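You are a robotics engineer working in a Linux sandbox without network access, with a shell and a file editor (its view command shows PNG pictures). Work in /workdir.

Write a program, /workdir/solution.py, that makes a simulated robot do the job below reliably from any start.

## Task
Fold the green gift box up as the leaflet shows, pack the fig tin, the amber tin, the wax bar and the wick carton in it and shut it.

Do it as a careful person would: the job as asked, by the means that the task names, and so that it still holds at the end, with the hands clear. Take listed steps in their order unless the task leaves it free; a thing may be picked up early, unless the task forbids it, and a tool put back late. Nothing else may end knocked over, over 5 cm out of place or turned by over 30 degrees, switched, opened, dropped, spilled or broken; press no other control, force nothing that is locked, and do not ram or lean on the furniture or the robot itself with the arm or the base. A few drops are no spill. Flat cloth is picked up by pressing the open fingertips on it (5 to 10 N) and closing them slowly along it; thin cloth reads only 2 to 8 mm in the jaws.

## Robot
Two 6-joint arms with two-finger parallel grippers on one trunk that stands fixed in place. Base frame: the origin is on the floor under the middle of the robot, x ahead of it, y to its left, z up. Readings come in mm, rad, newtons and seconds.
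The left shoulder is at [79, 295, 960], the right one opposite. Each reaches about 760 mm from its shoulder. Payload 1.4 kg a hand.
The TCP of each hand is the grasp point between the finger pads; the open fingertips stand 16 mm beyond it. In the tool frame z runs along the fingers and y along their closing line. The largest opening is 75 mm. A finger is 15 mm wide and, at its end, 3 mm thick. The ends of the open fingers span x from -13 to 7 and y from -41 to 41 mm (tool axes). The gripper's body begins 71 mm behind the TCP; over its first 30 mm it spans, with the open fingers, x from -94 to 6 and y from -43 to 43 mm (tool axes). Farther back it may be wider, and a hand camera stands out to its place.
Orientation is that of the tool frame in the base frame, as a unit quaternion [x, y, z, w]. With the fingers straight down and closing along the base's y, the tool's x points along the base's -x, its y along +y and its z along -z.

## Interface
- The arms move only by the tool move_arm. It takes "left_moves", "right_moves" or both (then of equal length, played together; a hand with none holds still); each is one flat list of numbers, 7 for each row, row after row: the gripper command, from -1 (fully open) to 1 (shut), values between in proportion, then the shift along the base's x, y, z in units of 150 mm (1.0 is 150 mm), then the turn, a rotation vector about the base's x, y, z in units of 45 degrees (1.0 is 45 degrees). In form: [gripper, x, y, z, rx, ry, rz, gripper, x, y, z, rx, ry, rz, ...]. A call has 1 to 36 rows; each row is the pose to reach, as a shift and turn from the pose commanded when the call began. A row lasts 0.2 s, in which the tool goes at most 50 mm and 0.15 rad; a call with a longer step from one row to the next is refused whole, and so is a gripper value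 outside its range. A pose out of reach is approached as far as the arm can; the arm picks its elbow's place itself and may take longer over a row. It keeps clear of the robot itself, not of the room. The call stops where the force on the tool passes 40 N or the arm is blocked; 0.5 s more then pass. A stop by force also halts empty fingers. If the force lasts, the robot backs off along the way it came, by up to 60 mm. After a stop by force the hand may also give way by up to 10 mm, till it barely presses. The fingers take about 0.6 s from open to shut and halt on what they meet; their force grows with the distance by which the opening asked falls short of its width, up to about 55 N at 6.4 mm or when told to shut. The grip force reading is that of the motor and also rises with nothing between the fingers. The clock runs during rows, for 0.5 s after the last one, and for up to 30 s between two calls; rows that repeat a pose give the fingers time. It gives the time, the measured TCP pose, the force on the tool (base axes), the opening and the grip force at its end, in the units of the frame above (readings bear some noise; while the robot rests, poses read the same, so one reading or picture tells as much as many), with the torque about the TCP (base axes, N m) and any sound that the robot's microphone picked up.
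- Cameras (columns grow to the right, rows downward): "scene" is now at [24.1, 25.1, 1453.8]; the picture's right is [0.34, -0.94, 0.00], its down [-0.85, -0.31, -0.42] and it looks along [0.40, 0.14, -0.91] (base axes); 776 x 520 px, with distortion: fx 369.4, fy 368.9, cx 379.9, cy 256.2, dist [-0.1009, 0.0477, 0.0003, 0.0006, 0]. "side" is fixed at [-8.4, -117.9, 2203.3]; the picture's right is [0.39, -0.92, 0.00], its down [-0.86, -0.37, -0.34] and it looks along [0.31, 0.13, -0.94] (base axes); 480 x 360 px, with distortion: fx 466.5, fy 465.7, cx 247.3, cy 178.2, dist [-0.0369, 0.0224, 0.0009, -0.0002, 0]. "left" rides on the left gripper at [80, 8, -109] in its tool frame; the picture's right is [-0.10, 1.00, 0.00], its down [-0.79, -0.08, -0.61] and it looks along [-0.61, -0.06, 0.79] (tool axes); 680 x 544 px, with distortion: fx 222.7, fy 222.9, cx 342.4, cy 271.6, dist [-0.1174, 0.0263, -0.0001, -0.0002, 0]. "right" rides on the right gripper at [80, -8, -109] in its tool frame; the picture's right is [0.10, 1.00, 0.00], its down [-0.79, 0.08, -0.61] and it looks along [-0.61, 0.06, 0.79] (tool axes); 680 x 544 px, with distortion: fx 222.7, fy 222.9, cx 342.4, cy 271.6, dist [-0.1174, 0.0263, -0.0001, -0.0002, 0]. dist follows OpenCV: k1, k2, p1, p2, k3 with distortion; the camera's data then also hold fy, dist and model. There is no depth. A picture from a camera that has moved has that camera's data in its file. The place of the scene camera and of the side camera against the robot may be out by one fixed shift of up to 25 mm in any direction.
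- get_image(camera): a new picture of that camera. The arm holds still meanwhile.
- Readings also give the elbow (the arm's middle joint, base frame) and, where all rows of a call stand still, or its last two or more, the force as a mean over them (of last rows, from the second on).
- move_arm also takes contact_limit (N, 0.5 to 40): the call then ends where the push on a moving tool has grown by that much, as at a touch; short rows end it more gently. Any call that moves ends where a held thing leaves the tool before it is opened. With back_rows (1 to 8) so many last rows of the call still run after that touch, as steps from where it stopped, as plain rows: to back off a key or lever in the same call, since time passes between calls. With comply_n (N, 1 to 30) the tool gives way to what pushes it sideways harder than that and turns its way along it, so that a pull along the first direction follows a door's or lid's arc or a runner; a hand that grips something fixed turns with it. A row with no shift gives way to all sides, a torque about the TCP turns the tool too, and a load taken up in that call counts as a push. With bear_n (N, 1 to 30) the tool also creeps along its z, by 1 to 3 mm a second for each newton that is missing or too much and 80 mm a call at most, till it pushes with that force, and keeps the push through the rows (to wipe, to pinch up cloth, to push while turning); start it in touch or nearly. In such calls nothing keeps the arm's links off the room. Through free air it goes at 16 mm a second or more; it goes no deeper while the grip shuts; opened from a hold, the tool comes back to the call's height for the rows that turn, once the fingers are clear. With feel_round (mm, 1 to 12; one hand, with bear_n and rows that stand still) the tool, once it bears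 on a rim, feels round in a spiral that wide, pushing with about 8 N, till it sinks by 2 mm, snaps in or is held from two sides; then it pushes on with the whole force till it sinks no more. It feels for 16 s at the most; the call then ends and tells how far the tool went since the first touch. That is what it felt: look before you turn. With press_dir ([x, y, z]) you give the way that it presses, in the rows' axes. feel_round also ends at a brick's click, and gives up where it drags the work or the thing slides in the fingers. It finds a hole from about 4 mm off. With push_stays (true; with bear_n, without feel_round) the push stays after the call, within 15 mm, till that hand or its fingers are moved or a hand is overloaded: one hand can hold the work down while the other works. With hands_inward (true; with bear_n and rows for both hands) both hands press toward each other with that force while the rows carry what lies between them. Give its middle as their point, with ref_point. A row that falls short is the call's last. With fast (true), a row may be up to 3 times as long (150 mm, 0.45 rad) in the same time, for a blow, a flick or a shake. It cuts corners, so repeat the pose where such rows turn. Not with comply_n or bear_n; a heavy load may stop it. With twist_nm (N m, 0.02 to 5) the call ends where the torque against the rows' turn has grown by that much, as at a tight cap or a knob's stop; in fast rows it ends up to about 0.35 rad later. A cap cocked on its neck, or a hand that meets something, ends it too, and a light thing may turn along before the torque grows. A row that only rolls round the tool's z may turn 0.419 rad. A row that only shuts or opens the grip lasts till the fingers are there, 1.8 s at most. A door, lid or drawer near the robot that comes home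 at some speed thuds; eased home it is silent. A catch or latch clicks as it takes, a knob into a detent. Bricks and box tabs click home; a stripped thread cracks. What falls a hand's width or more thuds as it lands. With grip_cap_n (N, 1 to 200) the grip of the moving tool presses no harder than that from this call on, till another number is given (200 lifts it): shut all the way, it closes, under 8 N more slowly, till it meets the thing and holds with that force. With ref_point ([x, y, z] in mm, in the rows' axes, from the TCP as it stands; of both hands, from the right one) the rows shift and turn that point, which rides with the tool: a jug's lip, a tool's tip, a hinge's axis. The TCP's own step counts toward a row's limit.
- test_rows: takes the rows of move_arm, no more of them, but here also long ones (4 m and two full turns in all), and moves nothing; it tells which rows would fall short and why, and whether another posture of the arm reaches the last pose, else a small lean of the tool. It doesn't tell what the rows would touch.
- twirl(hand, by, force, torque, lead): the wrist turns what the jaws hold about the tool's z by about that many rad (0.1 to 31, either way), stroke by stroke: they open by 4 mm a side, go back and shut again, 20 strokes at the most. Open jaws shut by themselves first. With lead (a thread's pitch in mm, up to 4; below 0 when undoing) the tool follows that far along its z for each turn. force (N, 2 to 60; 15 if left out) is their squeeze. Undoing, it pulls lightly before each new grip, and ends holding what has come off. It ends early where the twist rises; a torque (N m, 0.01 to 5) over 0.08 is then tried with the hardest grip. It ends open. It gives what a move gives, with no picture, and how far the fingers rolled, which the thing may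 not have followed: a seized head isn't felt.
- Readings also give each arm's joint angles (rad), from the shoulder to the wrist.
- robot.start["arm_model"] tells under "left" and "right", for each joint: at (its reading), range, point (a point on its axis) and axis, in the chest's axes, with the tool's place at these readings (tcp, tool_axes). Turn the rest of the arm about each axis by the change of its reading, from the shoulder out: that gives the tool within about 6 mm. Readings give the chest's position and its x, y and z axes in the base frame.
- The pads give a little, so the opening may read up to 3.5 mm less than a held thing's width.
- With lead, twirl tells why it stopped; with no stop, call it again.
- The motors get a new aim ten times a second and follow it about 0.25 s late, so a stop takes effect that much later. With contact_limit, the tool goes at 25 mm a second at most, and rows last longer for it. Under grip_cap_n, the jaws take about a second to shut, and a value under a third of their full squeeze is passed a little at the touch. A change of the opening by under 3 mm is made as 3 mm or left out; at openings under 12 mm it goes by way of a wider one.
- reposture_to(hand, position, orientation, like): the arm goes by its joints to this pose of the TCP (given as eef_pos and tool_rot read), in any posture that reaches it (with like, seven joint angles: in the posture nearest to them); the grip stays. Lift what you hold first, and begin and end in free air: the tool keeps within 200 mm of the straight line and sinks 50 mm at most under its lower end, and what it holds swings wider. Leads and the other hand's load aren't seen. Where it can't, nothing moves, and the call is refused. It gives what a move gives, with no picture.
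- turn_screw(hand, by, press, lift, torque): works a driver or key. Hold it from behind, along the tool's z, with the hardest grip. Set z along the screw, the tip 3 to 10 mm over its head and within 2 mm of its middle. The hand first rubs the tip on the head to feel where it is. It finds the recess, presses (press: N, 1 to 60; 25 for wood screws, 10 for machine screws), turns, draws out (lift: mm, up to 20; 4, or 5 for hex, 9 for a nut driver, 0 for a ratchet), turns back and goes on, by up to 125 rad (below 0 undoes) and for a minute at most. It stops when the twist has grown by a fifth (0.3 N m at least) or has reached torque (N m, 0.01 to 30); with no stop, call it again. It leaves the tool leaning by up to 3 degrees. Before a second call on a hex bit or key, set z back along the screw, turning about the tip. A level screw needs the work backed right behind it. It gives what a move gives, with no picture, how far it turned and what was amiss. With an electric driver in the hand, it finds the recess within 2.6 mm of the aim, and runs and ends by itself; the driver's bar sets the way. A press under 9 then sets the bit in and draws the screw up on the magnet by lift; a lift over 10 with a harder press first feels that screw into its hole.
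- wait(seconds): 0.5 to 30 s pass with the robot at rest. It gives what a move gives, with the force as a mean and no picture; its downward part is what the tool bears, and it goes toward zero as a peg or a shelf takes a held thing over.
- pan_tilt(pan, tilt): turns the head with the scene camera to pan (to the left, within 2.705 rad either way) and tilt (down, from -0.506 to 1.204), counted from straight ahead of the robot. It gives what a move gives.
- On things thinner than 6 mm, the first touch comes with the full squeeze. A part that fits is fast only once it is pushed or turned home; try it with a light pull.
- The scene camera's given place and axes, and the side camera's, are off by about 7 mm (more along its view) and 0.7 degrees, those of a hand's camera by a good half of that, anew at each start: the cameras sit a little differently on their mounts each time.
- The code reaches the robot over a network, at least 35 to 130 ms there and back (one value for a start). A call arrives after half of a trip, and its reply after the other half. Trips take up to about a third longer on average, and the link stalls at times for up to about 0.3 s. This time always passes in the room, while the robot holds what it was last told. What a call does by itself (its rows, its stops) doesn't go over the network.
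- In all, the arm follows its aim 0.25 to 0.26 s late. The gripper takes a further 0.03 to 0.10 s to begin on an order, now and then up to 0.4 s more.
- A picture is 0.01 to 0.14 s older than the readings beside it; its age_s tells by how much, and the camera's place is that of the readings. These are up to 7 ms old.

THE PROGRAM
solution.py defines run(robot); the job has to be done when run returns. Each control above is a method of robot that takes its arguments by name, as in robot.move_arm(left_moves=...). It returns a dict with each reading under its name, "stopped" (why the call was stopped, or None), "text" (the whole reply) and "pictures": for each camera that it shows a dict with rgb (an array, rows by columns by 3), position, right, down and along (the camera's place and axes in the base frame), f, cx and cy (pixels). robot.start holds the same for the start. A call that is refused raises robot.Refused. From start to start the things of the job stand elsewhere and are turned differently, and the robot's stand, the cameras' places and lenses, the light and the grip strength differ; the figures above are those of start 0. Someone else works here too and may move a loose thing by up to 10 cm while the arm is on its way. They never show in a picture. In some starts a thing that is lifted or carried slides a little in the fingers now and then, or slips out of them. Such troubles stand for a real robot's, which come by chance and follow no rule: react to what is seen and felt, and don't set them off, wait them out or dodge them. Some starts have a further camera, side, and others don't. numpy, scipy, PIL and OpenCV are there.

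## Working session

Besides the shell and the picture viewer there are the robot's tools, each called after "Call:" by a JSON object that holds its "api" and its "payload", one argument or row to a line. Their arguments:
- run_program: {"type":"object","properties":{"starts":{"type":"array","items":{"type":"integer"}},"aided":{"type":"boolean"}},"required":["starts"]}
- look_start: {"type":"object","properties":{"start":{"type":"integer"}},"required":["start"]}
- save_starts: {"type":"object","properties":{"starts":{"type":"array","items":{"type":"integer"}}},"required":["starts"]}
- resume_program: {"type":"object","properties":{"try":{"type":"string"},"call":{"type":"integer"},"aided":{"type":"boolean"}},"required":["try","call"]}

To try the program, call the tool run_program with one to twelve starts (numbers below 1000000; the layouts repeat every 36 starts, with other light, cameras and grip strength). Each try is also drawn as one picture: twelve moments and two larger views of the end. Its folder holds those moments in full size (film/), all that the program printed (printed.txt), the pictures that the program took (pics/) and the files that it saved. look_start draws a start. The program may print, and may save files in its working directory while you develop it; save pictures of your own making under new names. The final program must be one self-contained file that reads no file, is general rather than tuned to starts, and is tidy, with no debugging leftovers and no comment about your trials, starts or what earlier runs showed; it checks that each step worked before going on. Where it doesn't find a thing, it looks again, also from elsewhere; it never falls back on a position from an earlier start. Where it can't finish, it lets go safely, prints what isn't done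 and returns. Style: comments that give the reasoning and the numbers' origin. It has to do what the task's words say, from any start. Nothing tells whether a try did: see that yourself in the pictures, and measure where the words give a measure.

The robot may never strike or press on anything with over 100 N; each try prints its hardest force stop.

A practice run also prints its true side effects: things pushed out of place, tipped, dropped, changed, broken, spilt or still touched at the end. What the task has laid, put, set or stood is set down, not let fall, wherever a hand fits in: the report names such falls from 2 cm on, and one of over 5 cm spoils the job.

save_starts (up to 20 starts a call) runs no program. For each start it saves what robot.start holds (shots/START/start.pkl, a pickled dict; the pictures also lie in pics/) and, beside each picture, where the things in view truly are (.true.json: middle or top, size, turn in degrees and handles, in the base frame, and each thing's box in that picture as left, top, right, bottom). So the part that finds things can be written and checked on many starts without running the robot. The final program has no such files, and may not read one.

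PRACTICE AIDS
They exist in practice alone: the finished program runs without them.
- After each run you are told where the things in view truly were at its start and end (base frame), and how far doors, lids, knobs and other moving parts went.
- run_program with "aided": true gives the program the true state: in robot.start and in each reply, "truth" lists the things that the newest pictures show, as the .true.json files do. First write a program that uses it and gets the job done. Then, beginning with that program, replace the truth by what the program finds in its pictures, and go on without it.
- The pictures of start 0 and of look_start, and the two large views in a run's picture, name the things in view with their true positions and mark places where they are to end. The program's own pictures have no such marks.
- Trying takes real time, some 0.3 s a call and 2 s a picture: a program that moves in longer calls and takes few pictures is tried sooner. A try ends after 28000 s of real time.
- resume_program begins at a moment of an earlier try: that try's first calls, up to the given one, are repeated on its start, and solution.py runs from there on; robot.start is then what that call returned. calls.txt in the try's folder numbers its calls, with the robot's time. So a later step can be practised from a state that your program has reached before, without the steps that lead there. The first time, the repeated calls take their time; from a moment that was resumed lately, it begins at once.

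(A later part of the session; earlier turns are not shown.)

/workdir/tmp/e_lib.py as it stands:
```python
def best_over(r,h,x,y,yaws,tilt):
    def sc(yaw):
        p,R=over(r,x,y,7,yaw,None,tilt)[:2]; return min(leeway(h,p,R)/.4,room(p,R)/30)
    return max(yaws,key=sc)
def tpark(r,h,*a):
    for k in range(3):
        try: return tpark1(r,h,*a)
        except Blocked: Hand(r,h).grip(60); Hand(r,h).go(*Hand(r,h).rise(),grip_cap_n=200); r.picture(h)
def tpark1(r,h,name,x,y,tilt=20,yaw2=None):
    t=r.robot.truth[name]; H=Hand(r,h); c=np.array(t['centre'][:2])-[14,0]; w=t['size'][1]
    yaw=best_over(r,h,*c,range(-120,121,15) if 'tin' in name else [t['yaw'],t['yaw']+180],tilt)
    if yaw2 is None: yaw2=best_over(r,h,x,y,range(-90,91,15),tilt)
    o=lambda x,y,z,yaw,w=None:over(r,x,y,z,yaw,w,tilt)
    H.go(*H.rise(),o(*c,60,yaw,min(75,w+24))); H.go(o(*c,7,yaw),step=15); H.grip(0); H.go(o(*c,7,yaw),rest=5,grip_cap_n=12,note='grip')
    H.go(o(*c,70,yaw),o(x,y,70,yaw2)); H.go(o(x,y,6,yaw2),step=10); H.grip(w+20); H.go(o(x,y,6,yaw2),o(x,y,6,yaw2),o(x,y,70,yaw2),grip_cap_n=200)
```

```bash
cd /workdir; ls; ls new tmp | head -100; wc -l new/*.py; cat mk.sh; cat L; cat D
```

```text
D
L
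mk.sh
new
pics
runs
shots
solution.py
src
start0
tmp
new:
a_geo.py
b_vis.py
c_rig.py
d_steps.py
dev.py

tmp:
a.png
an.py
b.png
d_old.py
dry.py
e.py
e_front.py
e_lib.py
e_lid.py
e_lock.py
e_park.py
fcal.py
geo.py
guard.py
kin0.py
lay.py
lib.py
log.txt
m.py
mont.py
mont0.png
mont1.png
mont2.png
outline.py
t1.py
t2.py
t3.py
true.pkl
  235 new/a_geo.py
  201 new/b_vis.py
  238 new/c_rig.py
  161 new/d_steps.py
   73 new/dev.py
  908 total
cd /workdir/new; cat a_geo.py b_vis.py c_rig.py d_*.py dev.py ../tmp/e_lib.py ../tmp/e.py > /workdir/solution.py
#!/bin/sh
d=$(ls -d /workdir/runs/${1}* | tail -1); cut -c1-${2:-200} $d/log.txt
#!/usr/bin/env python3
exec(open("/workdir/tmp/dry.py").read())
class D2(Dry):
    def move(s,ways,**k):
        m,rm=s.m,s.rm; s.m,s.rm=9,999; Dry.move(s,ways,**k)
        if s.m<.1 or s.rm<5: print('move',s.k,'leeway %.2f'%s.m,s.worst,'room %.0f'%s.rm)
        s.m,s.rm=min(m,s.m),min(rm,s.rm)
    def tfolds(s): return {}
    def angles(s): return ''
    def opening(s,h): return s.aim[h][2]
    def force(s,h): return np.zeros(3)
def start(robot,state):
    global RIG
    RIG=r=D2(0,0,0); d=pickle.load(open(sorted(glob.glob(f'/workdir/runs/{state[0]}*/state_{state[1]}.pkl'))[0],'rb'))
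    r.x,r.aim,r.folds=d['x'],d['aim'],d['folds']; r.robot=type('o',(),{'truth':d['_truth']}); return r
def log(*a): pass
exec(open('tmp/e_lib.py').read()); exec(open('tmp/e.py').read())
try: run(None)
finally: print('dry: moves',RIG.k,'leeway %.2f room %.0f'%(RIG.m,RIG.rm))
```

```bash
cd /workdir; cat new/a_geo.py new/b_vis.py
```

```text
import re
from itertools import product

import cv2
import numpy as np
from scipy.spatial.transform import Rotation

# Lengths are in mm, forces in N, the folds' and the tool's angles in degrees, joints in rad.
HANDS = ("left", "right")
OTHER = {"left": "right", "right": "left"}
SIDE = {"left": 1, "right": -1}
X, Y, Z = np.eye(3)
TABLE = 740.0                    # height of the table top
DOWN = np.diag([-1.0, 1, -1])    # tool axes with the fingers straight down, closing along y
TIP = (1.5, 0, 16)               # middle of the fingers' ends in the tool frame


class Unfinished(Exception):
    """A step that cannot be got done."""


def turned(vector):
    """Matrix of a rotation vector (rad)."""
    return cv2.Rodrigues(np.array(vector, float))[0]


def turn_of(matrix):
    """Rotation vector (rad) of a matrix."""
    return Rotation.from_matrix(matrix).as_rotvec()


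def rx(degrees):
    return turned(np.radians(degrees) * X)


def ry(degrees):
    return turned(np.radians(degrees) * Y)


def rz(degrees):
    return turned(np.radians(degrees) * Z)


def heading(degrees):
    return rz(degrees)[:, 0]


def wrap(degrees, period=360):
    return (degrees + period / 2) % period - period / 2


def lean(azimuth, tilt, yaw=0):
    """Attitude of a hand that is turned by yaw and whose fingers point tilt off plumb toward azimuth."""
    return turned(np.radians(tilt) * heading(azimuth - 90)) @ rz(yaw)


def ruler(degrees):
    """Cosine and sine of an angle."""
    return heading(degrees)[:2]


# ---------------------------------------------------------------- arms

# Link lengths and joint ranges are those of robot.start["arm_model"]; the left arm mirrors the right.
SHOULDER = np.array([60, -300, 960.0])
WRIST_TO_TCP = np.array([44, 0, 166.3])
UPPER_ARM, FOREARM = 264.0, np.array([245, 0, 60.0])
TOOL_AT_ZERO = np.array([[0, 0, 1], [0, 1, 0], [-1, 0, 0.0]])
MIRROR = np.diag([1.0, -1, 1])
JOINT_LOW = np.array([-2.583, -1.536, 0.035, -1.536, 0.035, -2.059])
JOINT_HIGH = np.array([3.019, 2.059, 3.054, 1.536, 3.107, 2.059])


def chain(hand, q):
    """TCP, tool axes, a point on each joint's axis and these axes."""
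    A = turned(q[0] * Z)
    pitch = q[1] + q[2] - np.pi / 2
    shoulder = SHOULDER + 20 * A[:, 0]
    elbow = shoulder + A @ turned(q[1] * Y)[:, 2] * UPPER_ARM
    wrist = elbow + A @ turned(pitch * Y) @ FOREARM
    B = A @ turned((pitch + q[3]) * Y)
    knuckle = wrist + 74 * B[:, 0]
    R = B @ turned((np.pi / 2 - q[4]) * Z) @ turned(q[5] * X) @ TOOL_AT_ZERO
    p = knuckle + R @ WRIST_TO_TCP
    points = np.array([SHOULDER, shoulder, elbow, wrist, knuckle, knuckle])
    axes = np.array([Z, A[:, 1], A[:, 1], A[:, 1], -B[:, 2], R[:, 2]])
    if hand == "left":
        return MIRROR @ p, MIRROR @ R @ MIRROR, points @ MIRROR, -axes @ MIRROR
    return p, R, points, axes


def forward(hand, q):
    return chain(hand, q)[:2]


def inverse(hand, p, R):
    """Joint angles for a pose of the TCP, or None where the arm is too short."""
    if hand == "left":
        p, R = MIRROR @ p, MIRROR @ R @ MIRROR
    w = p - R @ WRIST_TO_TCP - SHOULDER
    q1 = np.arctan2(w[1], w[0])
    A = turned(q1 * Z)
    z = A.T @ R[:, 2]
    q5 = np.pi / 2 - np.arcsin(np.clip(z[1], -1, 1))
    pitch = np.arctan2(-z[2], z[0])
    pitch += 2 * np.pi * (pitch < -np.pi / 2)
    M = (A @ turned(pitch * Y) @ turned((np.pi / 2 - q5) * Z)).T @ R @ TOOL_AT_ZERO.T
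    out, up = np.hypot(w[0], w[1]) - 20 - 74 * np.cos(pitch), w[2] + 74 * np.sin(pitch)
    span, fore = np.hypot(out, up), np.linalg.norm(FOREARM)
    c = (UPPER_ARM ** 2 + fore ** 2 - span ** 2) / (2 * UPPER_ARM * fore)
    if abs(c) > 1:
        return None
    q2 = np.arctan2(out, up) - np.arccos((UPPER_ARM ** 2 + span ** 2 - fore ** 2) / (2 * UPPER_ARM * span))
    q3 = np.pi - np.arccos(c) + np.arctan2(FOREARM[2], FOREARM[0])
    return np.array([q1, q2, q3, pitch - (q2 + q3 - np.pi / 2), q5, np.arctan2(M[2, 1], M[1, 1])])


# Corners of the gripper's racks and body, of its camera and of the wrist, in the tool frame.
HULL = np.array([(x, y, z) for xs, half, zs in (((-80, 6), 50, (-55, -71)), ((-94, 6), 43, (-71, -101)),
                                                ((65, 95), 22, (-95, -125)), ((-74, -14), 30, (-166, -200)))
                 for x in xs for y in (-half, half) for z in zs], float)


def room(p, R):
    """How far (mm) the hand stays off the table and off what the robot keeps clear of by itself: the
    plate that the arms stand on (below z = 865, behind x = 165) and 75 mm round the shoulders."""
    x, y, z = (p + HULL @ R.T).T
    shoulders = np.maximum(np.hypot(x - SHOULDER[0], np.abs(y) + SHOULDER[1]) - 75, z - 1060)
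    return min(np.maximum(x - 165, z - 865).min(), shoulders.min(), z.min() - TABLE)


def leeway(hand, p, R):
    """How far (rad) the nearest joint is from its end at a pose; below zero it is out of reach."""
    q = inverse(hand, p, R)
    return -9.0 if q is None else min((q - JOINT_LOW).min(), (JOINT_HIGH - q).min())


# ---------------------------------------------------------------- the blank

# The box's frame: origin on the table under the middle of the floor, u toward the lid, v to the
# left, z up. The outlines are measured on the flat blank.
CARD = 1.5
HALF_U, HALF_V, WALL = 65.5, 86.2, 48.6


def panel(parent, pivot, axis, outline, flip=1):
    outline = np.array(outline, float)[::flip] * [1, flip]
    return parent, np.array([pivot[0], flip * pivot[1], 0.0]), np.array([flip * axis[0], axis[1], 0.0]), outline


def strip(u0, u1, half0, half1):
    return [(u0, -half0), (u1, -half1), (u1, half1), (u0, half0)]


# name: the panel that it hangs on, a point of the crease, the axis that folds it inward, outline
PANELS = {
    "floor": panel(None, (0, 0), (0, 0), strip(-HALF_U, HALF_U, HALF_V, HALF_V)),
    "front wall": panel("floor", (-HALF_U, 0), (0, 1), strip(-114.1, -HALF_U, HALF_V, HALF_V)),
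    "wall top": panel("front wall", (-114.1, 0), (0, 1), strip(-120, -114.1, 84, 84)),
    "inner wall": panel("wall top", (-120, 0), (0, 1), [
        (-165.8, -81.2), (-120, -84), (-120, 84), (-165.8, 81.2), (-165.8, 65), (-168, 63), (-168, 31),
        (-165.8, 29), (-165.8, -29), (-168, -31), (-168, -63), (-165.8, -65)]),
    "back wall": panel("floor", (HALF_U, 0), (0, -1), strip(HALF_U, 114, 84.5, 84.5)),
    "lid": panel("back wall", (114, 0), (0, -1), strip(114, 237.2, 82.1, 82.1)),
    "flap": panel("lid", (237.2, 0), (0, -1), strip(237.2, 277.3, 77, 65.5)),
}
for _hand, _flip in SIDE.items():
    PANELS[_hand + " side"] = panel("floor", (0, HALF_V), (1, 0), [
        (-62.7, HALF_V), (62.7, HALF_V), (62.7, 135.1), (-62.7, 135.1)], _flip)
    PANELS[_hand + " front ear"] = panel(_hand + " side", (-62.7, 0), (0, 1), [
        (-121, 90), (-62.7, 90), (-62.7, 133.5), (-103.5, 133.5), (-121, 124.2)], _flip)
    PANELS[_hand + " back ear"] = panel(_hand + " side", (62.7, 0), (0, -1), [
        (62.7, 90), (117, 90), (117, 124.2), (99.5, 133.4), (62.7, 133.4)], _flip)
    PANELS[_hand + " wing"] = panel("lid", (0, 82.1), (1, 0), [
        (120.5, 82.1), (231.4, 82.1), (215.3, 122.7), (167, 122.7), (150, 115.5), (137, 106.3), (125.5, 93)], _flip)
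FOLDS = list(PANELS)[1:]


def frames(folds):
    """For each panel, the turn and shift that take its flat outline to its place in the box's frame."""
    out = {"floor": (np.eye(3), CARD / 2 * Z)}
    for name in FOLDS:
        parent, pivot, axis, _ = PANELS[name]
        (R0, t0), R = out[parent], turned(np.radians(folds.get(name, 0)) * axis)
        out[name] = R0 @ R, R0 @ (pivot - R @ pivot) + t0
    return out


def hangs_on(name, fold):
    return name is not None and (name == fold or hangs_on(PANELS[name][0], fold))


def within(outline, points):
    a, b = outline, np.roll(outline, -1, 0)
    x, y = points[:, :1], points[:, 1:2]
    with np.errstate(all="ignore"):
        crossed = ((a[:, 1] > y) != (b[:, 1] > y)) & (x < (b - a)[:, 0] * (y - a[:, 1]) / (b - a)[:, 1] + a[:, 0])
    return crossed.sum(1) % 2 == 1


def sample_rims(step=4.0):
    """Points along all outlines: their panel, place, direction, and whether the card is cut there."""
    rows = []
    for name, (*_, outline) in PANELS.items():
        for a, b in zip(outline, np.roll(outline, -1, 0)):
            length = np.linalg.norm(b - a)
            n = int((length - 3) / step)
            rows += [(name, (*a + (b - a) * (1.5 + (i + 0.5) * (length - 3) / n) / length, 0), (*(b - a) / length, 0))
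                     for i in range(n)]
    names, points, along = (np.array(column) for column in zip(*rows))
    beyond = points + 0.2 * np.cross(along, Z)
    creased = np.zeros(len(names), bool)
    for name, (parent, *_, outline) in PANELS.items():
        joined = [n for n in PANELS if n == parent or PANELS[n][0] == name]
        creased |= np.isin(names, joined) & within(outline, beyond)
    return names, points, along, ~creased


RIM_PANEL, RIM_POINT, RIM_ALONG, RIM_CUT = sample_rims()


def sight_lines(placed, eye, points, own=None):
    """Whether the rays from the eye through the points meet card: before the point, and anywhere."""
    rays = points - eye
    before, anywhere = np.zeros((2, len(points)), bool)
    for name, (R, t) in placed.items():
        e, d = (eye - t) @ R, rays @ R
        with np.errstate(all="ignore"):
            s = -e[2] / d[:, 2]
        met = within(PANELS[name][3], e + d * s[:, None]) & (s > 0) & (own != name)
        anywhere |= met
        before |= met & ((1 - s) * np.linalg.norm(rays, axis=1) > 2)
    return before, anywhere


# ---------------------------------------------------------------- pictures

class View:
    """A picture with its lens and the camera's pose (axes R: right, down, along; place t)."""

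    def __init__(self, picture):
        self.focal = np.array([picture["f"], picture["fy"]])
        self.centre = np.array([picture["cx"], picture["cy"]])
        self.dist = np.array(picture["dist"], float)
        self.R = np.array([picture["right"], picture["down"], picture["along"]], float).T
        self.t = np.array(picture["position"], float)
        # The bright greys (table top, walls) give the colour cast, which is taken out.
        rgb = picture["rgb"].astype(np.float32)
        some = rgb[::4, ::4].reshape(-1, 3)
        level = some.mean(1) + 1
        grey = (level > np.percentile(level, 60)) & (some.max(1) < 245) & (np.ptp(some, axis=1) < 0.3 * level)
        cast = np.median(some[grey] / level[grey, None], axis=0) if grey.sum() > 50 else np.ones(3, np.float32)
        self.rgb = cv2.GaussianBlur(rgb / cast, (0, 0), 0.7)

    def project(self, points):
        c = (points - self.t) @ self.R
        x, y = (c[..., i] / np.maximum(c[..., 2], 1e-3) for i in (0, 1))
        k1, k2, p1, p2, k3 = self.dist
        r2 = np.minimum(x * x + y * y, 9)
        s = 1 + r2 * (k1 + r2 * (k2 + r2 * k3))
        return self.centre + self.focal * np.stack([x * s + 2 * p1 * x * y + p2 * (r2 + 2 * x * x),
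                                                    y * s + 2 * p2 * x * y + p1 * (r2 + 2 * y * y)], -1)

    def shows(self, points, border=4):
        px, rays = self.project(points), points - self.t
        ahead = rays @ self.R[:, 2] > 0.4 * np.linalg.norm(rays, axis=-1)
        return ahead & (px > border).all(-1) & (px < np.array(self.rgb.shape[1::-1]) - 1 - border).all(-1)

    def colours(self, px):
        px = px.astype(np.float32)
        return cv2.remap(self.rgb, px[..., 0], px[..., 1], cv2.INTER_LINEAR, borderMode=cv2.BORDER_REPLICATE)

    def gradient(self, points):
        """Pixels of the points, and how these move with them (points x 2 x 3)."""
        px = self.project(points)
        return px, np.stack([(self.project(points + 0.1 * e) - px) / 0.1 for e in np.eye(3)], -1)


def peak(score, strength, offsets, least):
    """Along each profile: whether there is a peak, and its place to a fraction of a pixel."""
    j = score.argmax(1)
    i = np.arange(len(j))
    found = (score[i, j] > least) & (j > 0) & (j < len(offsets) - 1)
    j = np.clip(j, 1, len(offsets) - 2)
    a, b, c = strength[i, j - 1], strength[i, j], strength[i, j + 1]
    return found, offsets[j] + 0.5 * np.clip(0.5 * (a - c) / np.minimum(a - 2 * b + c, -1e-6), -1, 1)


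def rim_points(placed, flat, names):
    out = np.zeros_like(flat)
    for name in set(names):
        R, t = placed[name]
        out[names == name] = flat[names == name] @ R.T + t
    return out


def visible_rims(view, folds):
    """The rim points that the view should show, either as the end of the green against the table or
    as the thin brown line of the cut card: their numbers, flat places, normals in the picture, kinds."""
    placed = frames(folds)
    points = rim_points(placed, RIM_POINT, RIM_PANEL)
    along, outward, face = (rim_points(placed, RIM_POINT + d, RIM_PANEL) - points
                            for d in (RIM_ALONG, np.cross(RIM_ALONG, Z), Z))
    _, G = view.gradient(points)
    normal = np.einsum("nij,nj->ni", G, along)[:, ::-1] * [1, -1]
    normal /= np.linalg.norm(normal, axis=1, keepdims=True) + 1e-9
    g = np.einsum("ni,nij->nj", normal, G)
    scale = (g * outward).sum(1)
    normal *= np.sign(scale)[:, None]
    scale, to_eye = np.abs(scale), view.t - points
    clear = view.shows(points) & ~sight_lines(placed, view.t, points, RIM_PANEL)[0]
    step = clear & (scale > 0.15 * np.linalg.norm(g, axis=1))
    for px in (1.5, 3.5):
        step &= ~sight_lines(placed, view.t, points + outward * (px / np.maximum(scale, 0.05))[:, None])[1]
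    width = CARD * np.abs((g * face).sum(1)) * RIM_CUT * ((to_eye * outward).sum(1) > 0)
    line = clear & (width > 0.5) & (points[:, 2] > 12) & (~step | (width > 1.5))
    k = np.flatnonzero(step | line)
    flat = RIM_POINT + np.outer(np.sign((to_eye * face).sum(1)) * ~line * CARD / 2, Z)
    return k, flat[k], normal[k], line[k]


def find_rims(view, px, normal, line, reach):
    """Searches across each rim point, by its reach in pixels: whether the rim is there, and where."""
    s = np.arange(-np.ceil(reach.max()) - 4, np.ceil(reach.max()) + 4.1, 0.5)
    r, g, b = np.moveaxis(view.colours(px[:, None] + normal[:, None] * s[:, None]), -1, 0)
    offsets = s[6:-6]
    near = np.exp(-0.5 * (offsets / reach[:, None]) ** 2) * (np.abs(offsets) <= reach[:, None] + 1)

    def at(a, *shifts):
        return sum(a[:, 6 + i:a.shape[1] - 6 + i] for i in shifts) / len(shifts)

    green, level = (g - r) / (g + r + 10), (r + g + b) / 3
    inner, outer = (-6, -5, -4), (4, 5, 6)
    fall = 2 * (at(g - r, -2, -1) - at(g - r, 1, 2)) / (at(level, *inner) + 10)
    # The card's green is about 0.3 on this scale, the grey table 0; the dark hands are no background.
    edge = (at(green, *inner) > 0.14) & (at(green, *outer) < 0.09) & (at(level, *outer) > 1.15 * at(level, *inner))
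    brown = r - (g + b) / 2
    ridge = (at(brown, -1, 0, 1) - np.maximum(at(brown, -6, -5), at(brown, 5, 6))) / (at(level, 0) + 20)
    line = line[:, None]
    return peak(np.where(line, 0.7 * ridge, fall * edge) * near, np.where(line, at(brown, -1, 0, 1) / 50, fall), offsets, 0.05)


def fit_blank(view, doubt, folds, loose):
    """Fits the blank's rims to a view whose pose is given in the box's frame.

    doubt is the covariance of that pose (mm, rad); loose tells the standard deviation of each fold
    that is to be measured. Returns the pose's correction and new covariance, the folds with their
    standard deviations, and for each rim point in view its panel and whether it fits.
    """
    R0, t0, start = view.R, view.t, dict(folds)
    prior = np.diag(np.r_[np.zeros(6), np.radians(list(loose.values())) ** 2])
    prior[:6, :6] = doubt
    x, weight = np.zeros(len(prior)), np.linalg.inv(prior)

    def place():
        view.R, view.t = turned(x[3:6]) @ R0, t0 + x[:3]
        return {**start, **{name: start[name] + np.degrees(a) for name, a in zip(loose, x[6:])}}

    def linearise(k, flat, normal):
        placed = frames(place())
        points = rim_points(placed, flat, RIM_PANEL[k])
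        px, G = view.gradient(points)
        g = np.einsum("ni,nij->nj", normal, G)
        columns = [-g, np.cross(g, points - view.t)]
        for name in loose:
            (R, t), (_, pivot, axis, _) = placed[name], PANELS[name]
            moved = np.isin(RIM_PANEL[k], [n for n in PANELS if hangs_on(n, name)])
            columns.append((np.cross(R @ axis, points - R @ pivot - t) * g).sum(1) * moved)
        return px, np.column_stack(columns)

    for narrow in (1, 0.5, 0.25, 0.1, 0.03):
        k, flat, normal, line = visible_rims(view, place())
        if len(k) < 10:
            return None
        px, J = linearise(k, flat, normal)
        spread = narrow * np.sqrt(np.einsum("ni,ij,nj->n", J, prior, J))
        found, offset = find_rims(view, px, normal, line, np.minimum(2.2 * spread + 2.5, 45))
        seen = px + normal * offset[:, None]
        for soft in (1, 0.6, 0.4, 0.3):
            px, J = linearise(k, flat, normal)
            miss = ((seen - px) * normal).sum(1)
            # Neighbouring points err alike, so each counts as a quarter; far misses count little.
            tolerance = np.maximum(0.7, 1.5 * soft * spread)
            w = found / (tolerance ** 2 + miss ** 2) / 4
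            posterior = np.linalg.inv(weight + (J.T * w) @ J)
            x += posterior @ (J.T @ (w * miss) - weight @ x)
    sd = dict(zip(loose, np.degrees(np.sqrt(np.diag(posterior)[6:]))))
    return x[:6], posterior[:6, :6], place(), sd, RIM_PANEL[k], found & (np.abs(miss) < 1.2)


def finger_rims():
    """Points on the outlines of the open fingers as a hand's camera sees them: place, direction, outside."""
    back = [(6, 41.4, 11.6), (6, 42.4, 6.6), (6, 43.2, 1.6), (6, 44.1, -3.4), (6, 44.9, -8.4), (6, 46.4, -13.4),
            (6, 50.6, -23.4), (6, 54.8, -33.4)]
    pad = [(-7.1, 37.5, 11.5), (-11.3, 37.5, 6.7), (-15.7, 37.5, 2.1), (-19.3, 37.5, -3.3), (-26, 37.5, -14.6),
           (-33.1, 37.5, -25.5)]
    end = [(6, 38.4, 15.9), (6, 39.6, 15.9)]
    rows = np.array([(a + s * (b - a), (b - a) / np.linalg.norm(b - a), outside)
                     for line, outside in ((back, Y), (pad, Z - X), (end, Z))
                     for a, b in zip(np.array(line), np.array(line[1:])) for s in (1 / 6, 1 / 2, 5 / 6)])
    return np.moveaxis(np.concatenate([rows, rows * [1, -1, 1]]), 1, 0)


def fit_mount(view, R0, t0):
    """The pose of a hand's camera in the tool frame, from the open fingers in its picture."""
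    points, along, outside = finger_rims()

    def project(x, p=points):
        view.R, view.t = turned(np.radians(x[3:])) @ R0, t0 + x[:3]
        return view.project(p)

    x = np.zeros(6)
    px = project(x)
    normal = (project(x, points + along) - px)[:, ::-1] * [1, -1]
    normal *= (np.sign((normal * (project(x, points + outside) - px)).sum(1)) / np.linalg.norm(normal, axis=1))[:, None]
    tries = np.array([(a, b, s) for a in np.arange(-18, 19, 1.5) for b in np.arange(-21, 22, 1.5)
                      for s in np.arange(0.92, 1.09, 0.02)])
    tries = px.mean(0) + (px - px.mean(0)) * tries[:, 2, None, None] + tries[:, None, :2]
    rise = np.log((view.colours(tries + 1.5 * normal)[..., 1] + 15) / (view.colours(tries - 1.5 * normal)[..., 1] + 15))
    px = tries[np.clip(rise, -0.1, 0.3).sum(1).argmax()]
    weight = np.diag(np.repeat([3, 0.3], 3) ** -2.0)
    for reach in (3, 2, 2):
        s = np.arange(-reach - 1, reach + 1.1, 0.5)
        level = view.colours(px[:, None] + normal[:, None] * s[:, None])[..., 1] + 15
        rise = (level[:, 4:] - level[:, :-4]) / level.mean(1, keepdims=True)
        found, offset = peak(rise, rise, s[2:-2], 0.1)
        seen = px + normal * offset[:, None]
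        for soft in (3, 1, 0.5, 0.5):
            miss = ((seen - project(x)) * normal).sum(1)
            J = np.stack([((project(x + 0.01 * e) - project(x)) * normal).sum(1) / 0.01 for e in np.eye(6)], 1)
            w = 2 * found / (1 + (miss / soft) ** 2)
            x += np.linalg.solve(weight + (J.T * w) @ J, J.T @ (w * miss) - weight @ x)
        px = project(x)
    return view.R, view.t, np.mean(found & (np.abs(miss) < 1))
```

```bash
cd /workdir; cat new/c_rig.py new/d_steps.py
```

```text
# ---------------------------------------------------------------- the robot

# Measured on the arms: how far each joint trails its command (rad), and its stiffness (N m/rad).
FRICTION = np.array([0.005, 0.012, 0.008, 0.007, 0.006, 0.007])
STIFFNESS = np.array([80, 80, 80, 20, 20, 10.0])

# One Kalman filter holds all that the readings do not tell: each arm's fixed joint errors, a
# smaller part of them that only holds near the posture of the last look, the scene camera's error
# (mm, rad) and the box's pose (mm, rad).
FIXED = {"left": slice(0, 6), "right": slice(6, 12)}
LOCAL = {"left": slice(12, 18), "right": slice(18, 24)}
SCENE, BOX = slice(24, 30), slice(30, 36)
FIXED_SD = np.radians([1, 1, 1, 2.5, 2.5, 2.5])
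LOCAL_SD = np.radians([0.15, 0.15, 0.2, 0.3, 0.3, 0.3])
SCENE_SD = np.repeat([15, np.radians(1)], 3)
VIEW_SD = np.repeat([0.4, np.radians(0.15)], 3)


def between(a, b, f):
    """The pose that lies the fraction f of the way from a to b, with whatever numbers follow it."""
    return (a[0] + f * (b[0] - a[0]), turned(f * turn_of(b[1] @ a[1].T)) @ a[1],
            *(u + f * (v - u) for u, v in zip(a[2:], b[2:])))


class Blocked(Exception):
    """A move that ended early, by force or for lack of reach."""


class Rig:
    """Moves the hands to true poses, given in the box's frame, and keeps track of the box."""

    def __init__(self, robot):
        self.robot = robot
        self.x = np.zeros(36)
        self.P = np.diag(np.r_[FIXED_SD, FIXED_SD, LOCAL_SD, LOCAL_SD, SCENE_SD, np.zeros(6)] ** 2)
        self.folds = dict.fromkeys(FOLDS, 0.0)
        self.read(robot.start)
        self.looked_at = dict(self.q)
        self.sent, self.aim, self.slack, self.mount = {}, {}, {}, {}
        for hand in HANDS:
            self.settle(hand, 75)

    def read(self, reply):
        self.reply = reply
        self.q = {hand: np.delete(np.array(reply[hand + "_joint angles"]), 2) for hand in HANDS}

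    def reading(self, hand):
        return np.array(self.reply[hand + "_eef_pos"]), Rotation.from_quat(self.reply[hand + "_tool_rot"]).as_matrix()

    def opening(self, hand):
        return self.reply[hand + "_grip_width"]

    def force(self, hand):
        return np.array(self.reply.get(hand + "_mean force", self.reply[hand + "_ft_force"])) @ self.box()[0]

    def settle(self, hand, width):
        """Takes the hand's measured pose as the commanded one, as the robot does after a stop."""
        self.sent[hand] = self.reading(hand)
        self.aim[hand] = (*self.pose(hand), width, np.zeros(6))
        self.slack[hand] = np.zeros(6)

    # ---- what is known

    def nearness(self, hand, q):
        return np.exp(-np.sum((q - self.looked_at[hand]) ** 2) / 1.5)

    def error(self, hand, q, x):
        return x[FIXED[hand]] + self.nearness(hand, q) * x[LOCAL[hand]]

    def pose(self, hand, x=None):
        """The true pose of a TCP in the base frame."""
        return forward(hand, self.q[hand] + self.error(hand, self.q[hand], self.x if x is None else x))

    def box(self, x=None):
        b = (self.x if x is None else x)[BOX]
        return turned([b[3], b[4], 0]) @ turned(b[5] * Z), b[:3] + TABLE * Z

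    def where(self, hand, point=TIP):
        """A point of the tool in the box's frame."""
        (p, R), (B, origin) = self.pose(hand), self.box()
        return (p + R @ point - origin) @ B

    def attitude(self, hand):
        return self.box()[0].T @ self.aim[hand][1] @ DOWN

    def unsure(self, shift, turn):
        """Allows for the box having slid by about so many mm and degrees."""
        self.P[BOX, BOX] += np.diag([shift, shift, 0, 0, 0, np.radians(turn)]) ** 2

    def camera(self, name, view, x=None):
        """The true axes and place of a camera in the base frame."""
        x = self.x if x is None else x
        if name == "scene":
            return turned(x[SCENE][3:]) @ view.given[0], view.given[1] + x[SCENE][:3]
        (p, R), (Rm, tm) = self.pose(name, x), self.mount[name]
        return R @ Rm, p + R @ tm

    def picture(self, name):
        view = View(self.robot.get_image(camera=name)["pictures"][name])
        view.given = view.R, view.t
        return view

    def look(self, name, loose=None, view=None):
        """Measures the box in a picture. Returns each rim point's panel and whether it was found."""
        view = view or self.picture(name)
        errors = {hand: self.error(hand, self.q[hand], self.x) for hand in HANDS}
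        if name in HANDS:
            keep, part = self.nearness(name, self.q[name]), LOCAL[name]
            self.x[part] *= keep
            self.P[part] *= keep
            self.P[:, part] *= keep
            self.P[part, part] += np.diag((1 - keep ** 2) * LOCAL_SD ** 2)
            self.looked_at[name] = self.q[name]

        def relative(x):
            (R, t), (B, origin) = self.camera(name, view, x), self.box(x)
            return B.T @ R, (t - origin) @ B

        def change(x):
            R, t = relative(x)
            return np.r_[t - t0, turn_of(R @ R0.T)]

        view.R, view.t = R0, t0 = relative(self.x)
        H = np.stack([change(self.x + 1e-4 * e) / 1e-4 for e in np.eye(len(self.x))], 1)
        doubt = H @ self.P @ H.T + np.diag(VIEW_SD ** 2)
        fit = fit_blank(view, doubt, self.folds, loose or {})
        self.last = view, fit
        if fit is None or fit[5].sum() < 25:
            return None
        correction, left_over, folds, sd = fit[:4]
        gain = self.P @ H.T @ np.linalg.inv(doubt)
        x0 = self.x
        for _ in range(3):
            self.x = self.x + gain @ (correction - change(self.x) + H @ (self.x - x0)) - (self.x - x0)
        self.P = self.P - gain @ (doubt - left_over) @ gain.T
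        self.P = (self.P + self.P.T) / 2
        self.folds = folds
        for hand, (p, R, *rest) in self.aim.items():
            q = inverse(hand, p, R) + self.error(hand, self.q[hand], self.x) - errors[hand]
            self.aim[hand] = (*forward(hand, q), *rest)
        return fit

    # ---- moving

    def at(self, place, attitude, width=None, point=TIP, push=(0, 0, 0)):
        """A waypoint: a point of the tool at a place in the box's frame, pushing there with a force."""
        B, origin = self.box()
        R, force = B @ attitude @ DOWN, B @ push
        return origin + B @ place - R @ point, R, width, np.r_[force, np.cross(R @ point, force) / 1000]

    def sample(self, ways, step, turn):
        """Cuts the hands' ways into rows that keep in time with each other."""
        rows, last = {hand: [] for hand in ways}, {hand: self.aim[hand] for hand in ways}
        for k in range(max(map(len, ways.values()))):
            legs, n = {}, 1
            for hand, way in ways.items():
                a, (p, R, width, wrench) = last[hand], way[min(k, len(way) - 1)]
                last[hand] = b = p, R, a[2] if width is None else width, wrench
                r, qa, qb = turn_of(R @ a[1].T), inverse(hand, *a[:2]), inverse(hand, p, R)
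                # A wide roll goes the way round that the wrist can take, which may be the longer one.
                roll = 0 if qa is None or qb is None else abs(qb[5] - qa[5])
                legs[hand] = a, b, (qa, qb) if roll > 1.5 else None
                n = max(n, np.linalg.norm(p - a[0]) / step,
                        max(np.linalg.norm(r), roll * (roll > 1.5)) / turn + np.linalg.norm((wrench - a[3])[:3]) / 8)
            for hand, (a, b, q) in legs.items():
                for f in np.linspace(0, 1, int(np.ceil(n - 1e-6)) + 1)[1:]:
                    p, R, *rest = between(a, b, f)
                    rows[hand].append((p, forward(hand, q[0] + f * (q[1] - q[0]))[1] if q else R, *rest))
        return rows

    def commands(self, hand, rows):
        """The poses to command so that the soft arm gets to the rows' poses and pushes as asked."""
        def joints(p, R, _, wrench):
            q = inverse(hand, p, R)
            if q is None:
                raise Blocked(f"the {hand} arm is too short")
            _, _, points, axes = chain(hand, q)
            return q + (np.cross(axes, (p - points) / 1000) @ wrench[:3] + axes @ wrench[3:]) / STIFFNESS

        before, out = joints(*self.aim[hand]), []
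        for row in rows:
            q = joints(*row)
            self.slack[hand] = np.clip(self.slack[hand] + 3 * (q - before), -FRICTION, FRICTION)
            before = q
            out.append((*forward(hand, q - self.error(hand, q, self.x) + self.slack[hand]), 1 - row[2] / 37.5))
        return out

    def move(self, ways, step=35, turn=0.12, rest=1, carrying=False, **options):
        """Leads each hand through its waypoints, by at most step mm and turn rad a row."""
        aims = {hand: r + r[-1:] * rest for hand, r in self.sample(ways, step, turn).items()}
        commands = {hand: self.commands(hand, r) for hand, r in aims.items()}
        done, count = 0, len(next(iter(aims.values())))
        while done < count:
            rows, last = [], {hand: (*self.sent[hand], commands[hand][done][2]) for hand in aims}
            for k in range(done, count):
                now = {hand: c[k] for hand, c in commands.items()}
                # The robot takes 50 mm and 0.15 rad a row at the most, and 36 rows a call.
                n = 1 + int(max(max(np.linalg.norm(now[hand][0] - last[hand][0]) / 49,
                                    np.linalg.norm(turn_of(now[hand][1] @ last[hand][1].T)) / 0.147) for hand in aims))
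                if len(rows) + n > 36:
                    break
                rows += [(k, {hand: between(last[hand], now[hand], (i + 1) / n) for hand in aims}) for i in range(n)]
                last = now
            self.read(self.robot.move_arm(**options, **{hand + "_moves": [
                float(v) for p, R, grip in (row[hand] for _, row in rows)
                for v in (np.clip(grip, -1, 1), *(p - self.sent[hand][0]) / 150, *turn_of(R @ self.sent[hand][1].T) / (np.pi / 4))]
                for hand in aims}))
            options.pop("grip_cap_n", None)
            stop = self.reply["stopped"] or next((f"the {hand} arm falls short" for hand in aims
                                                  if f"{hand} hand out of reach" in self.reply["text"]), "")
            row = re.search(r"in row (\d+)", stop)
            k = rows[min(int(row[1]), len(rows)) - 1 if row else -1][0]
            for hand in aims:
                self.aim[hand], self.sent[hand] = aims[hand][k], last[hand][:2]
            if not stop:
                done = k + 1
            elif carrying or "left the tool" not in stop:
                for hand in HANDS:
                    self.settle(hand, self.aim[hand][2])
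                raise Blocked(stop)
            else:
                # Card that gives way between the fingers is also reported as a thing that has left them.
                # Any stop takes the push off both hands, so the other one gets its command anew.
                for hand in HANDS:
                    aims.setdefault(hand, [self.aim[hand]] * count)
                    commands.setdefault(hand, [(*self.sent[hand], 1 - self.aim[hand][2] / 37.5)] * count)
                    self.sent[hand] = self.reading(hand)
                done = max(k, done + 1) if done < count - 1 else done

    def jump(self, hand, waypoint):
        """Goes through free air by the joints; this also makes the commanded pose exactly known."""
        q = inverse(hand, *waypoint[:2])
        p, R = forward(hand, q - self.error(hand, q, self.x))
        self.read(self.robot.reposture_to(hand=hand, position=p.tolist(), orientation=Rotation.from_matrix(R).as_quat().tolist()))
        self.settle(hand, self.aim[hand][2])
        self.sent[hand], self.aim[hand] = (p, R), (*waypoint[:2], *self.aim[hand][2:])


class Hand:
    """One hand of the rig, with a frame of its own on the box: x ahead of the robot, y outward to the
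    hand's side, z up. So one description of a way serves both hands and all flaps."""

    def __init__(self, rig, name, turn=0, origin=(0, 0)):
        self.rig, self.name, self.flip = rig, name, np.diag([1.0, SIDE[name], 1])
        self.M = rz(turn) @ self.flip
        self.origin = self.M @ (*origin, 0)

    def at(self, place, attitude, width=None, point=TIP, push=(0, 0, 0)):
        M = self.M
        return self.rig.at(self.origin + M @ place, M @ attitude @ self.flip, width, self.flip @ point, M @ push)

    def go(self, *way, **options):
        self.rig.move({self.name: way}, **options)

    def where(self, point=TIP):
        return (self.rig.where(self.name, self.flip @ point) - self.origin) @ self.M

    def attitude(self):
        return self.M.T @ self.rig.attitude(self.name) @ self.flip

    def look(self, loose=None):
        return self.rig.look(self.name, loose)

    def grip(self, width):
        """The next move starts with this order to the fingers."""
        p, R, _, wrench = self.rig.aim[self.name]
        self.rig.aim[self.name] = p, R, width, wrench

    def rise(self, height=75):
        (x, y, z), R = self.where(), self.attitude()
        return [self.at((x, y, z), R), self.at((x, y, max(z, height)), R)]

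    def park(self):
        self.go(*self.rise(), (np.array([360, SIDE[self.name] * 230, TABLE + 130]), rx(-20 * SIDE[self.name]) @ DOWN, None, np.zeros(6)))


def down(force):
    return 0, 0, -force


def corner(nod, y=0):
    """The part of a fingertip that meets the table when the hand leans forward by nod."""
    return 1.5 + 4.5 * min(nod / 10, 1), y, 16


def hold(hand, x, y, tilt=20, nod=0, force=14):
    R, tip = rx(-tilt) @ ry(-nod), corner(nod)
    hand.go(*hand.rise(), hand.at((x, y, 75), R, 0, tip), hand.at((x, y, 14), R, 0, tip))
    hand.go(hand.at((x, y, 0), R, 0, tip), hand.at((x, y, 0), R, 0, tip, down(force)), step=8)


def pry(hand, edge, nod=0, force=24, cap=12, tilt=26):
    def at(y, z, roll, width, finger, push=0):
        return hand.at((0, y, z), rx(roll) @ ry(-nod), width, corner(nod, finger), down(push))

    hand.go(*hand.rise(), at(edge + 6, 75, -2, 75, 37.5))
    hand.go(at(edge + 6, 10, -2, 75, 37.5), step=15)
    hand.look()
    y = edge - 34.6
    hand.go(at(y + 1, 0, -2, 75, 0), at(y + 1, 0, -2, 75, 0, 7),
            *(at(y, 0, -2, w, 0, f) for w, f in ((70, 7), (65, 7), (65, 7), (65, force))), step=8, rest=0)
    hand.grip(0)
    y -= 32.5
    hand.go(*(at(y, 0, roll, 0, -31.5, force) for roll in (3, tilt)), rest=3, grip_cap_n=cap)
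    hand.grip(75)
    hand.go(at(y, 0, tilt, 75, -31.5), at(y, 50, 10, 75, -31.5), grip_cap_n=200)


def sweep(hand, name, length, peak, nod=0):
    rig, R = hand.rig, rx(-38) @ ry(-nod)
    tip = corner(nod)

    def arc(angle, radius, point, normal=0, radial=0):
        return hand.at(rx(angle) @ (0, radius, 0), R, 0, point, rx(angle) @ (0, -radial, normal))

    hand.go(*hand.rise(), hand.at((0, length + 15, 75), R, 0, tip), hand.at((0, length + 15, 25), R, 0, tip))
    hand.go(hand.at((0, length + 11, 7), R, 0, tip), step=15)
    hand.look({name: 8})
    start = rig.folds[name]
    y = length - 2 - 24 * np.sin(np.radians(start))
    hand.go(hand.at((0, length + 7, 1), R, 0, tip), hand.at((0, y, 1), R, 0, tip), hand.at((0, y, 1), R, 0, tip, (0, -3, 0)), step=5)
    hand.go(*(arc(a, length, (tip[0], -4.5, 6), 4, 2.5) for a in np.arange(start + 3, 56, 8)), step=8)
    radius = length - 10
    hand.go(*(arc(a, radius, (tip[0], -3, 16), 4) for a in np.linspace(65, peak, 8)), step=10, rest=10)
    hand.go(*(arc(a, radius, tip) for a in np.linspace(peak - 10, 45, 6)), step=15)


def sweep_ear(hand, end, peak=165):
    """end is -1 for the front ear and 1 for the back ear."""
    def arc(angle, off=4, force=0):
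        tilt = np.interp(angle, (0, 90, 150), (25, 15, 5))
        R = lean(-70, tilt, -120) if end < 0 else lean(-90, tilt)
        c, s = ruler(angle)
        normal = np.array([end * s, c, 0])
        return np.array([end * (62.7 + 42 * c), 87 - 42 * s, 22]) + off * normal, R, 0, TIP, -force * normal

    (u, v, z), R = arc(0, 24)[:2]
    hand.go(*hand.rise(), hand.at((u, v, 80), R, 0), hand.at((u, v, z), R), step=20)
    hand.go(*(hand.at(*arc(a, 4, 2.5)) for a in np.linspace(10, peak, 15)), step=10, rest=5)
    hand.go(*(hand.at(*arc(a, 8)) for a in range(peak, 49, -20)), step=15)


def margin(hand, p, R):
    return min(leeway(hand, p, R) / 0.15, room(p, R) / 10)


def haul(rig, x, y, yaw):
    """Slides the box to a place in the base frame, held by a standing side; a wide turn takes several holds."""
    for _ in range(6):
        start = rig.x[BOX][[0, 1, 5]]
        way = np.array([x - start[0], y - start[1], np.radians(wrap(yaw - np.degrees(start[2])))])
        if np.hypot(*way[:2]) < 12 and abs(way[2]) < np.radians(4):
            return

        def grasp(side, roll, nod, f, depth, width=None, lift=0):
            angle, (cx, cy, turn) = rig.folds[side + " side"], start + f * way
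            tip = rx(angle) @ (0, WALL - depth, 0) + (0, HALF_V, lift)
            B, M = turned(turn * Z), np.diag([1, SIDE[side], 1])
            R = B @ M @ rx(angle - 90) @ M @ rz(roll) @ ry(-nod) @ DOWN
            return np.array([cx, cy, rig.box()[1][2]]) + B @ M @ tip - R @ TIP, R, width, np.zeros(6)

        steps, best = np.linspace(0, 1, 13), None
        for hand, side, roll, nod in product(HANDS, HANDS, (0, 180), (0, 15, 30)):
            if rig.folds[side + " side"] > 60:
                margins = np.minimum.accumulate([min(margin(hand, *grasp(side, roll, nod, f, d)[:2]) for d in (28, -30)) for f in steps])
                n = (margins > 1).sum()
                if n > 1 and (best is None or (n, min(margins[n - 1], 3) - nod / 30) > best[0]):
                    best = (n, min(margins[n - 1], 3) - nod / 30), hand, (side, roll, nod), steps[:n]
        if best is None:
            break
        _, name, how, steps = best
        hand = Hand(rig, name)
        Hand(rig, OTHER[name]).park()
        hand.go(*hand.rise(), grasp(*how, 0, -30, 40))
        hand.look()
        start, way = rig.x[BOX][[0, 1, 5]], way + start - rig.x[BOX][[0, 1, 5]]
        hand.go(grasp(*how, 0, 28), step=15)
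        hand.grip(0)
        hand.go(grasp(*how, 0, 28), rest=3)
        hand.go(*(grasp(*how, f, 28, lift=3) for f in steps), grasp(*how, steps[-1], 28), step=20, turn=0.08)
        hand.grip(40)
        hand.go(grasp(*how, steps[-1], 28), grasp(*how, steps[-1], 28), grasp(*how, steps[-1], -30), step=15)
        rig.x[BOX][[0, 1, 5]] = start + steps[-1] * way
        rig.unsure(5, 3)
        hand.look()
        hand.park()
    raise Unfinished("the box could not be moved to where the hands can work on it")


def on(name, u, v, off=0, **folds):
    """The place of a point of the flat blank, off mm outside its panel, and the panel's inward normal."""
    R, t = frames({k.replace("_", " "): a for k, a in folds.items()})[name]
    return R @ (u, v, -off) + t, R[:, 2]


def over(rig, x, y, z, yaw, width=None, tilt=20):
    """A waypoint in the base frame for taking a thing: yaw is the way in which the hand leans."""
    R = lean(yaw, tilt, yaw) @ DOWN
    return np.array([x, y, rig.box()[1][2] + z]) - R @ TIP, R, width, np.zeros(6)
```

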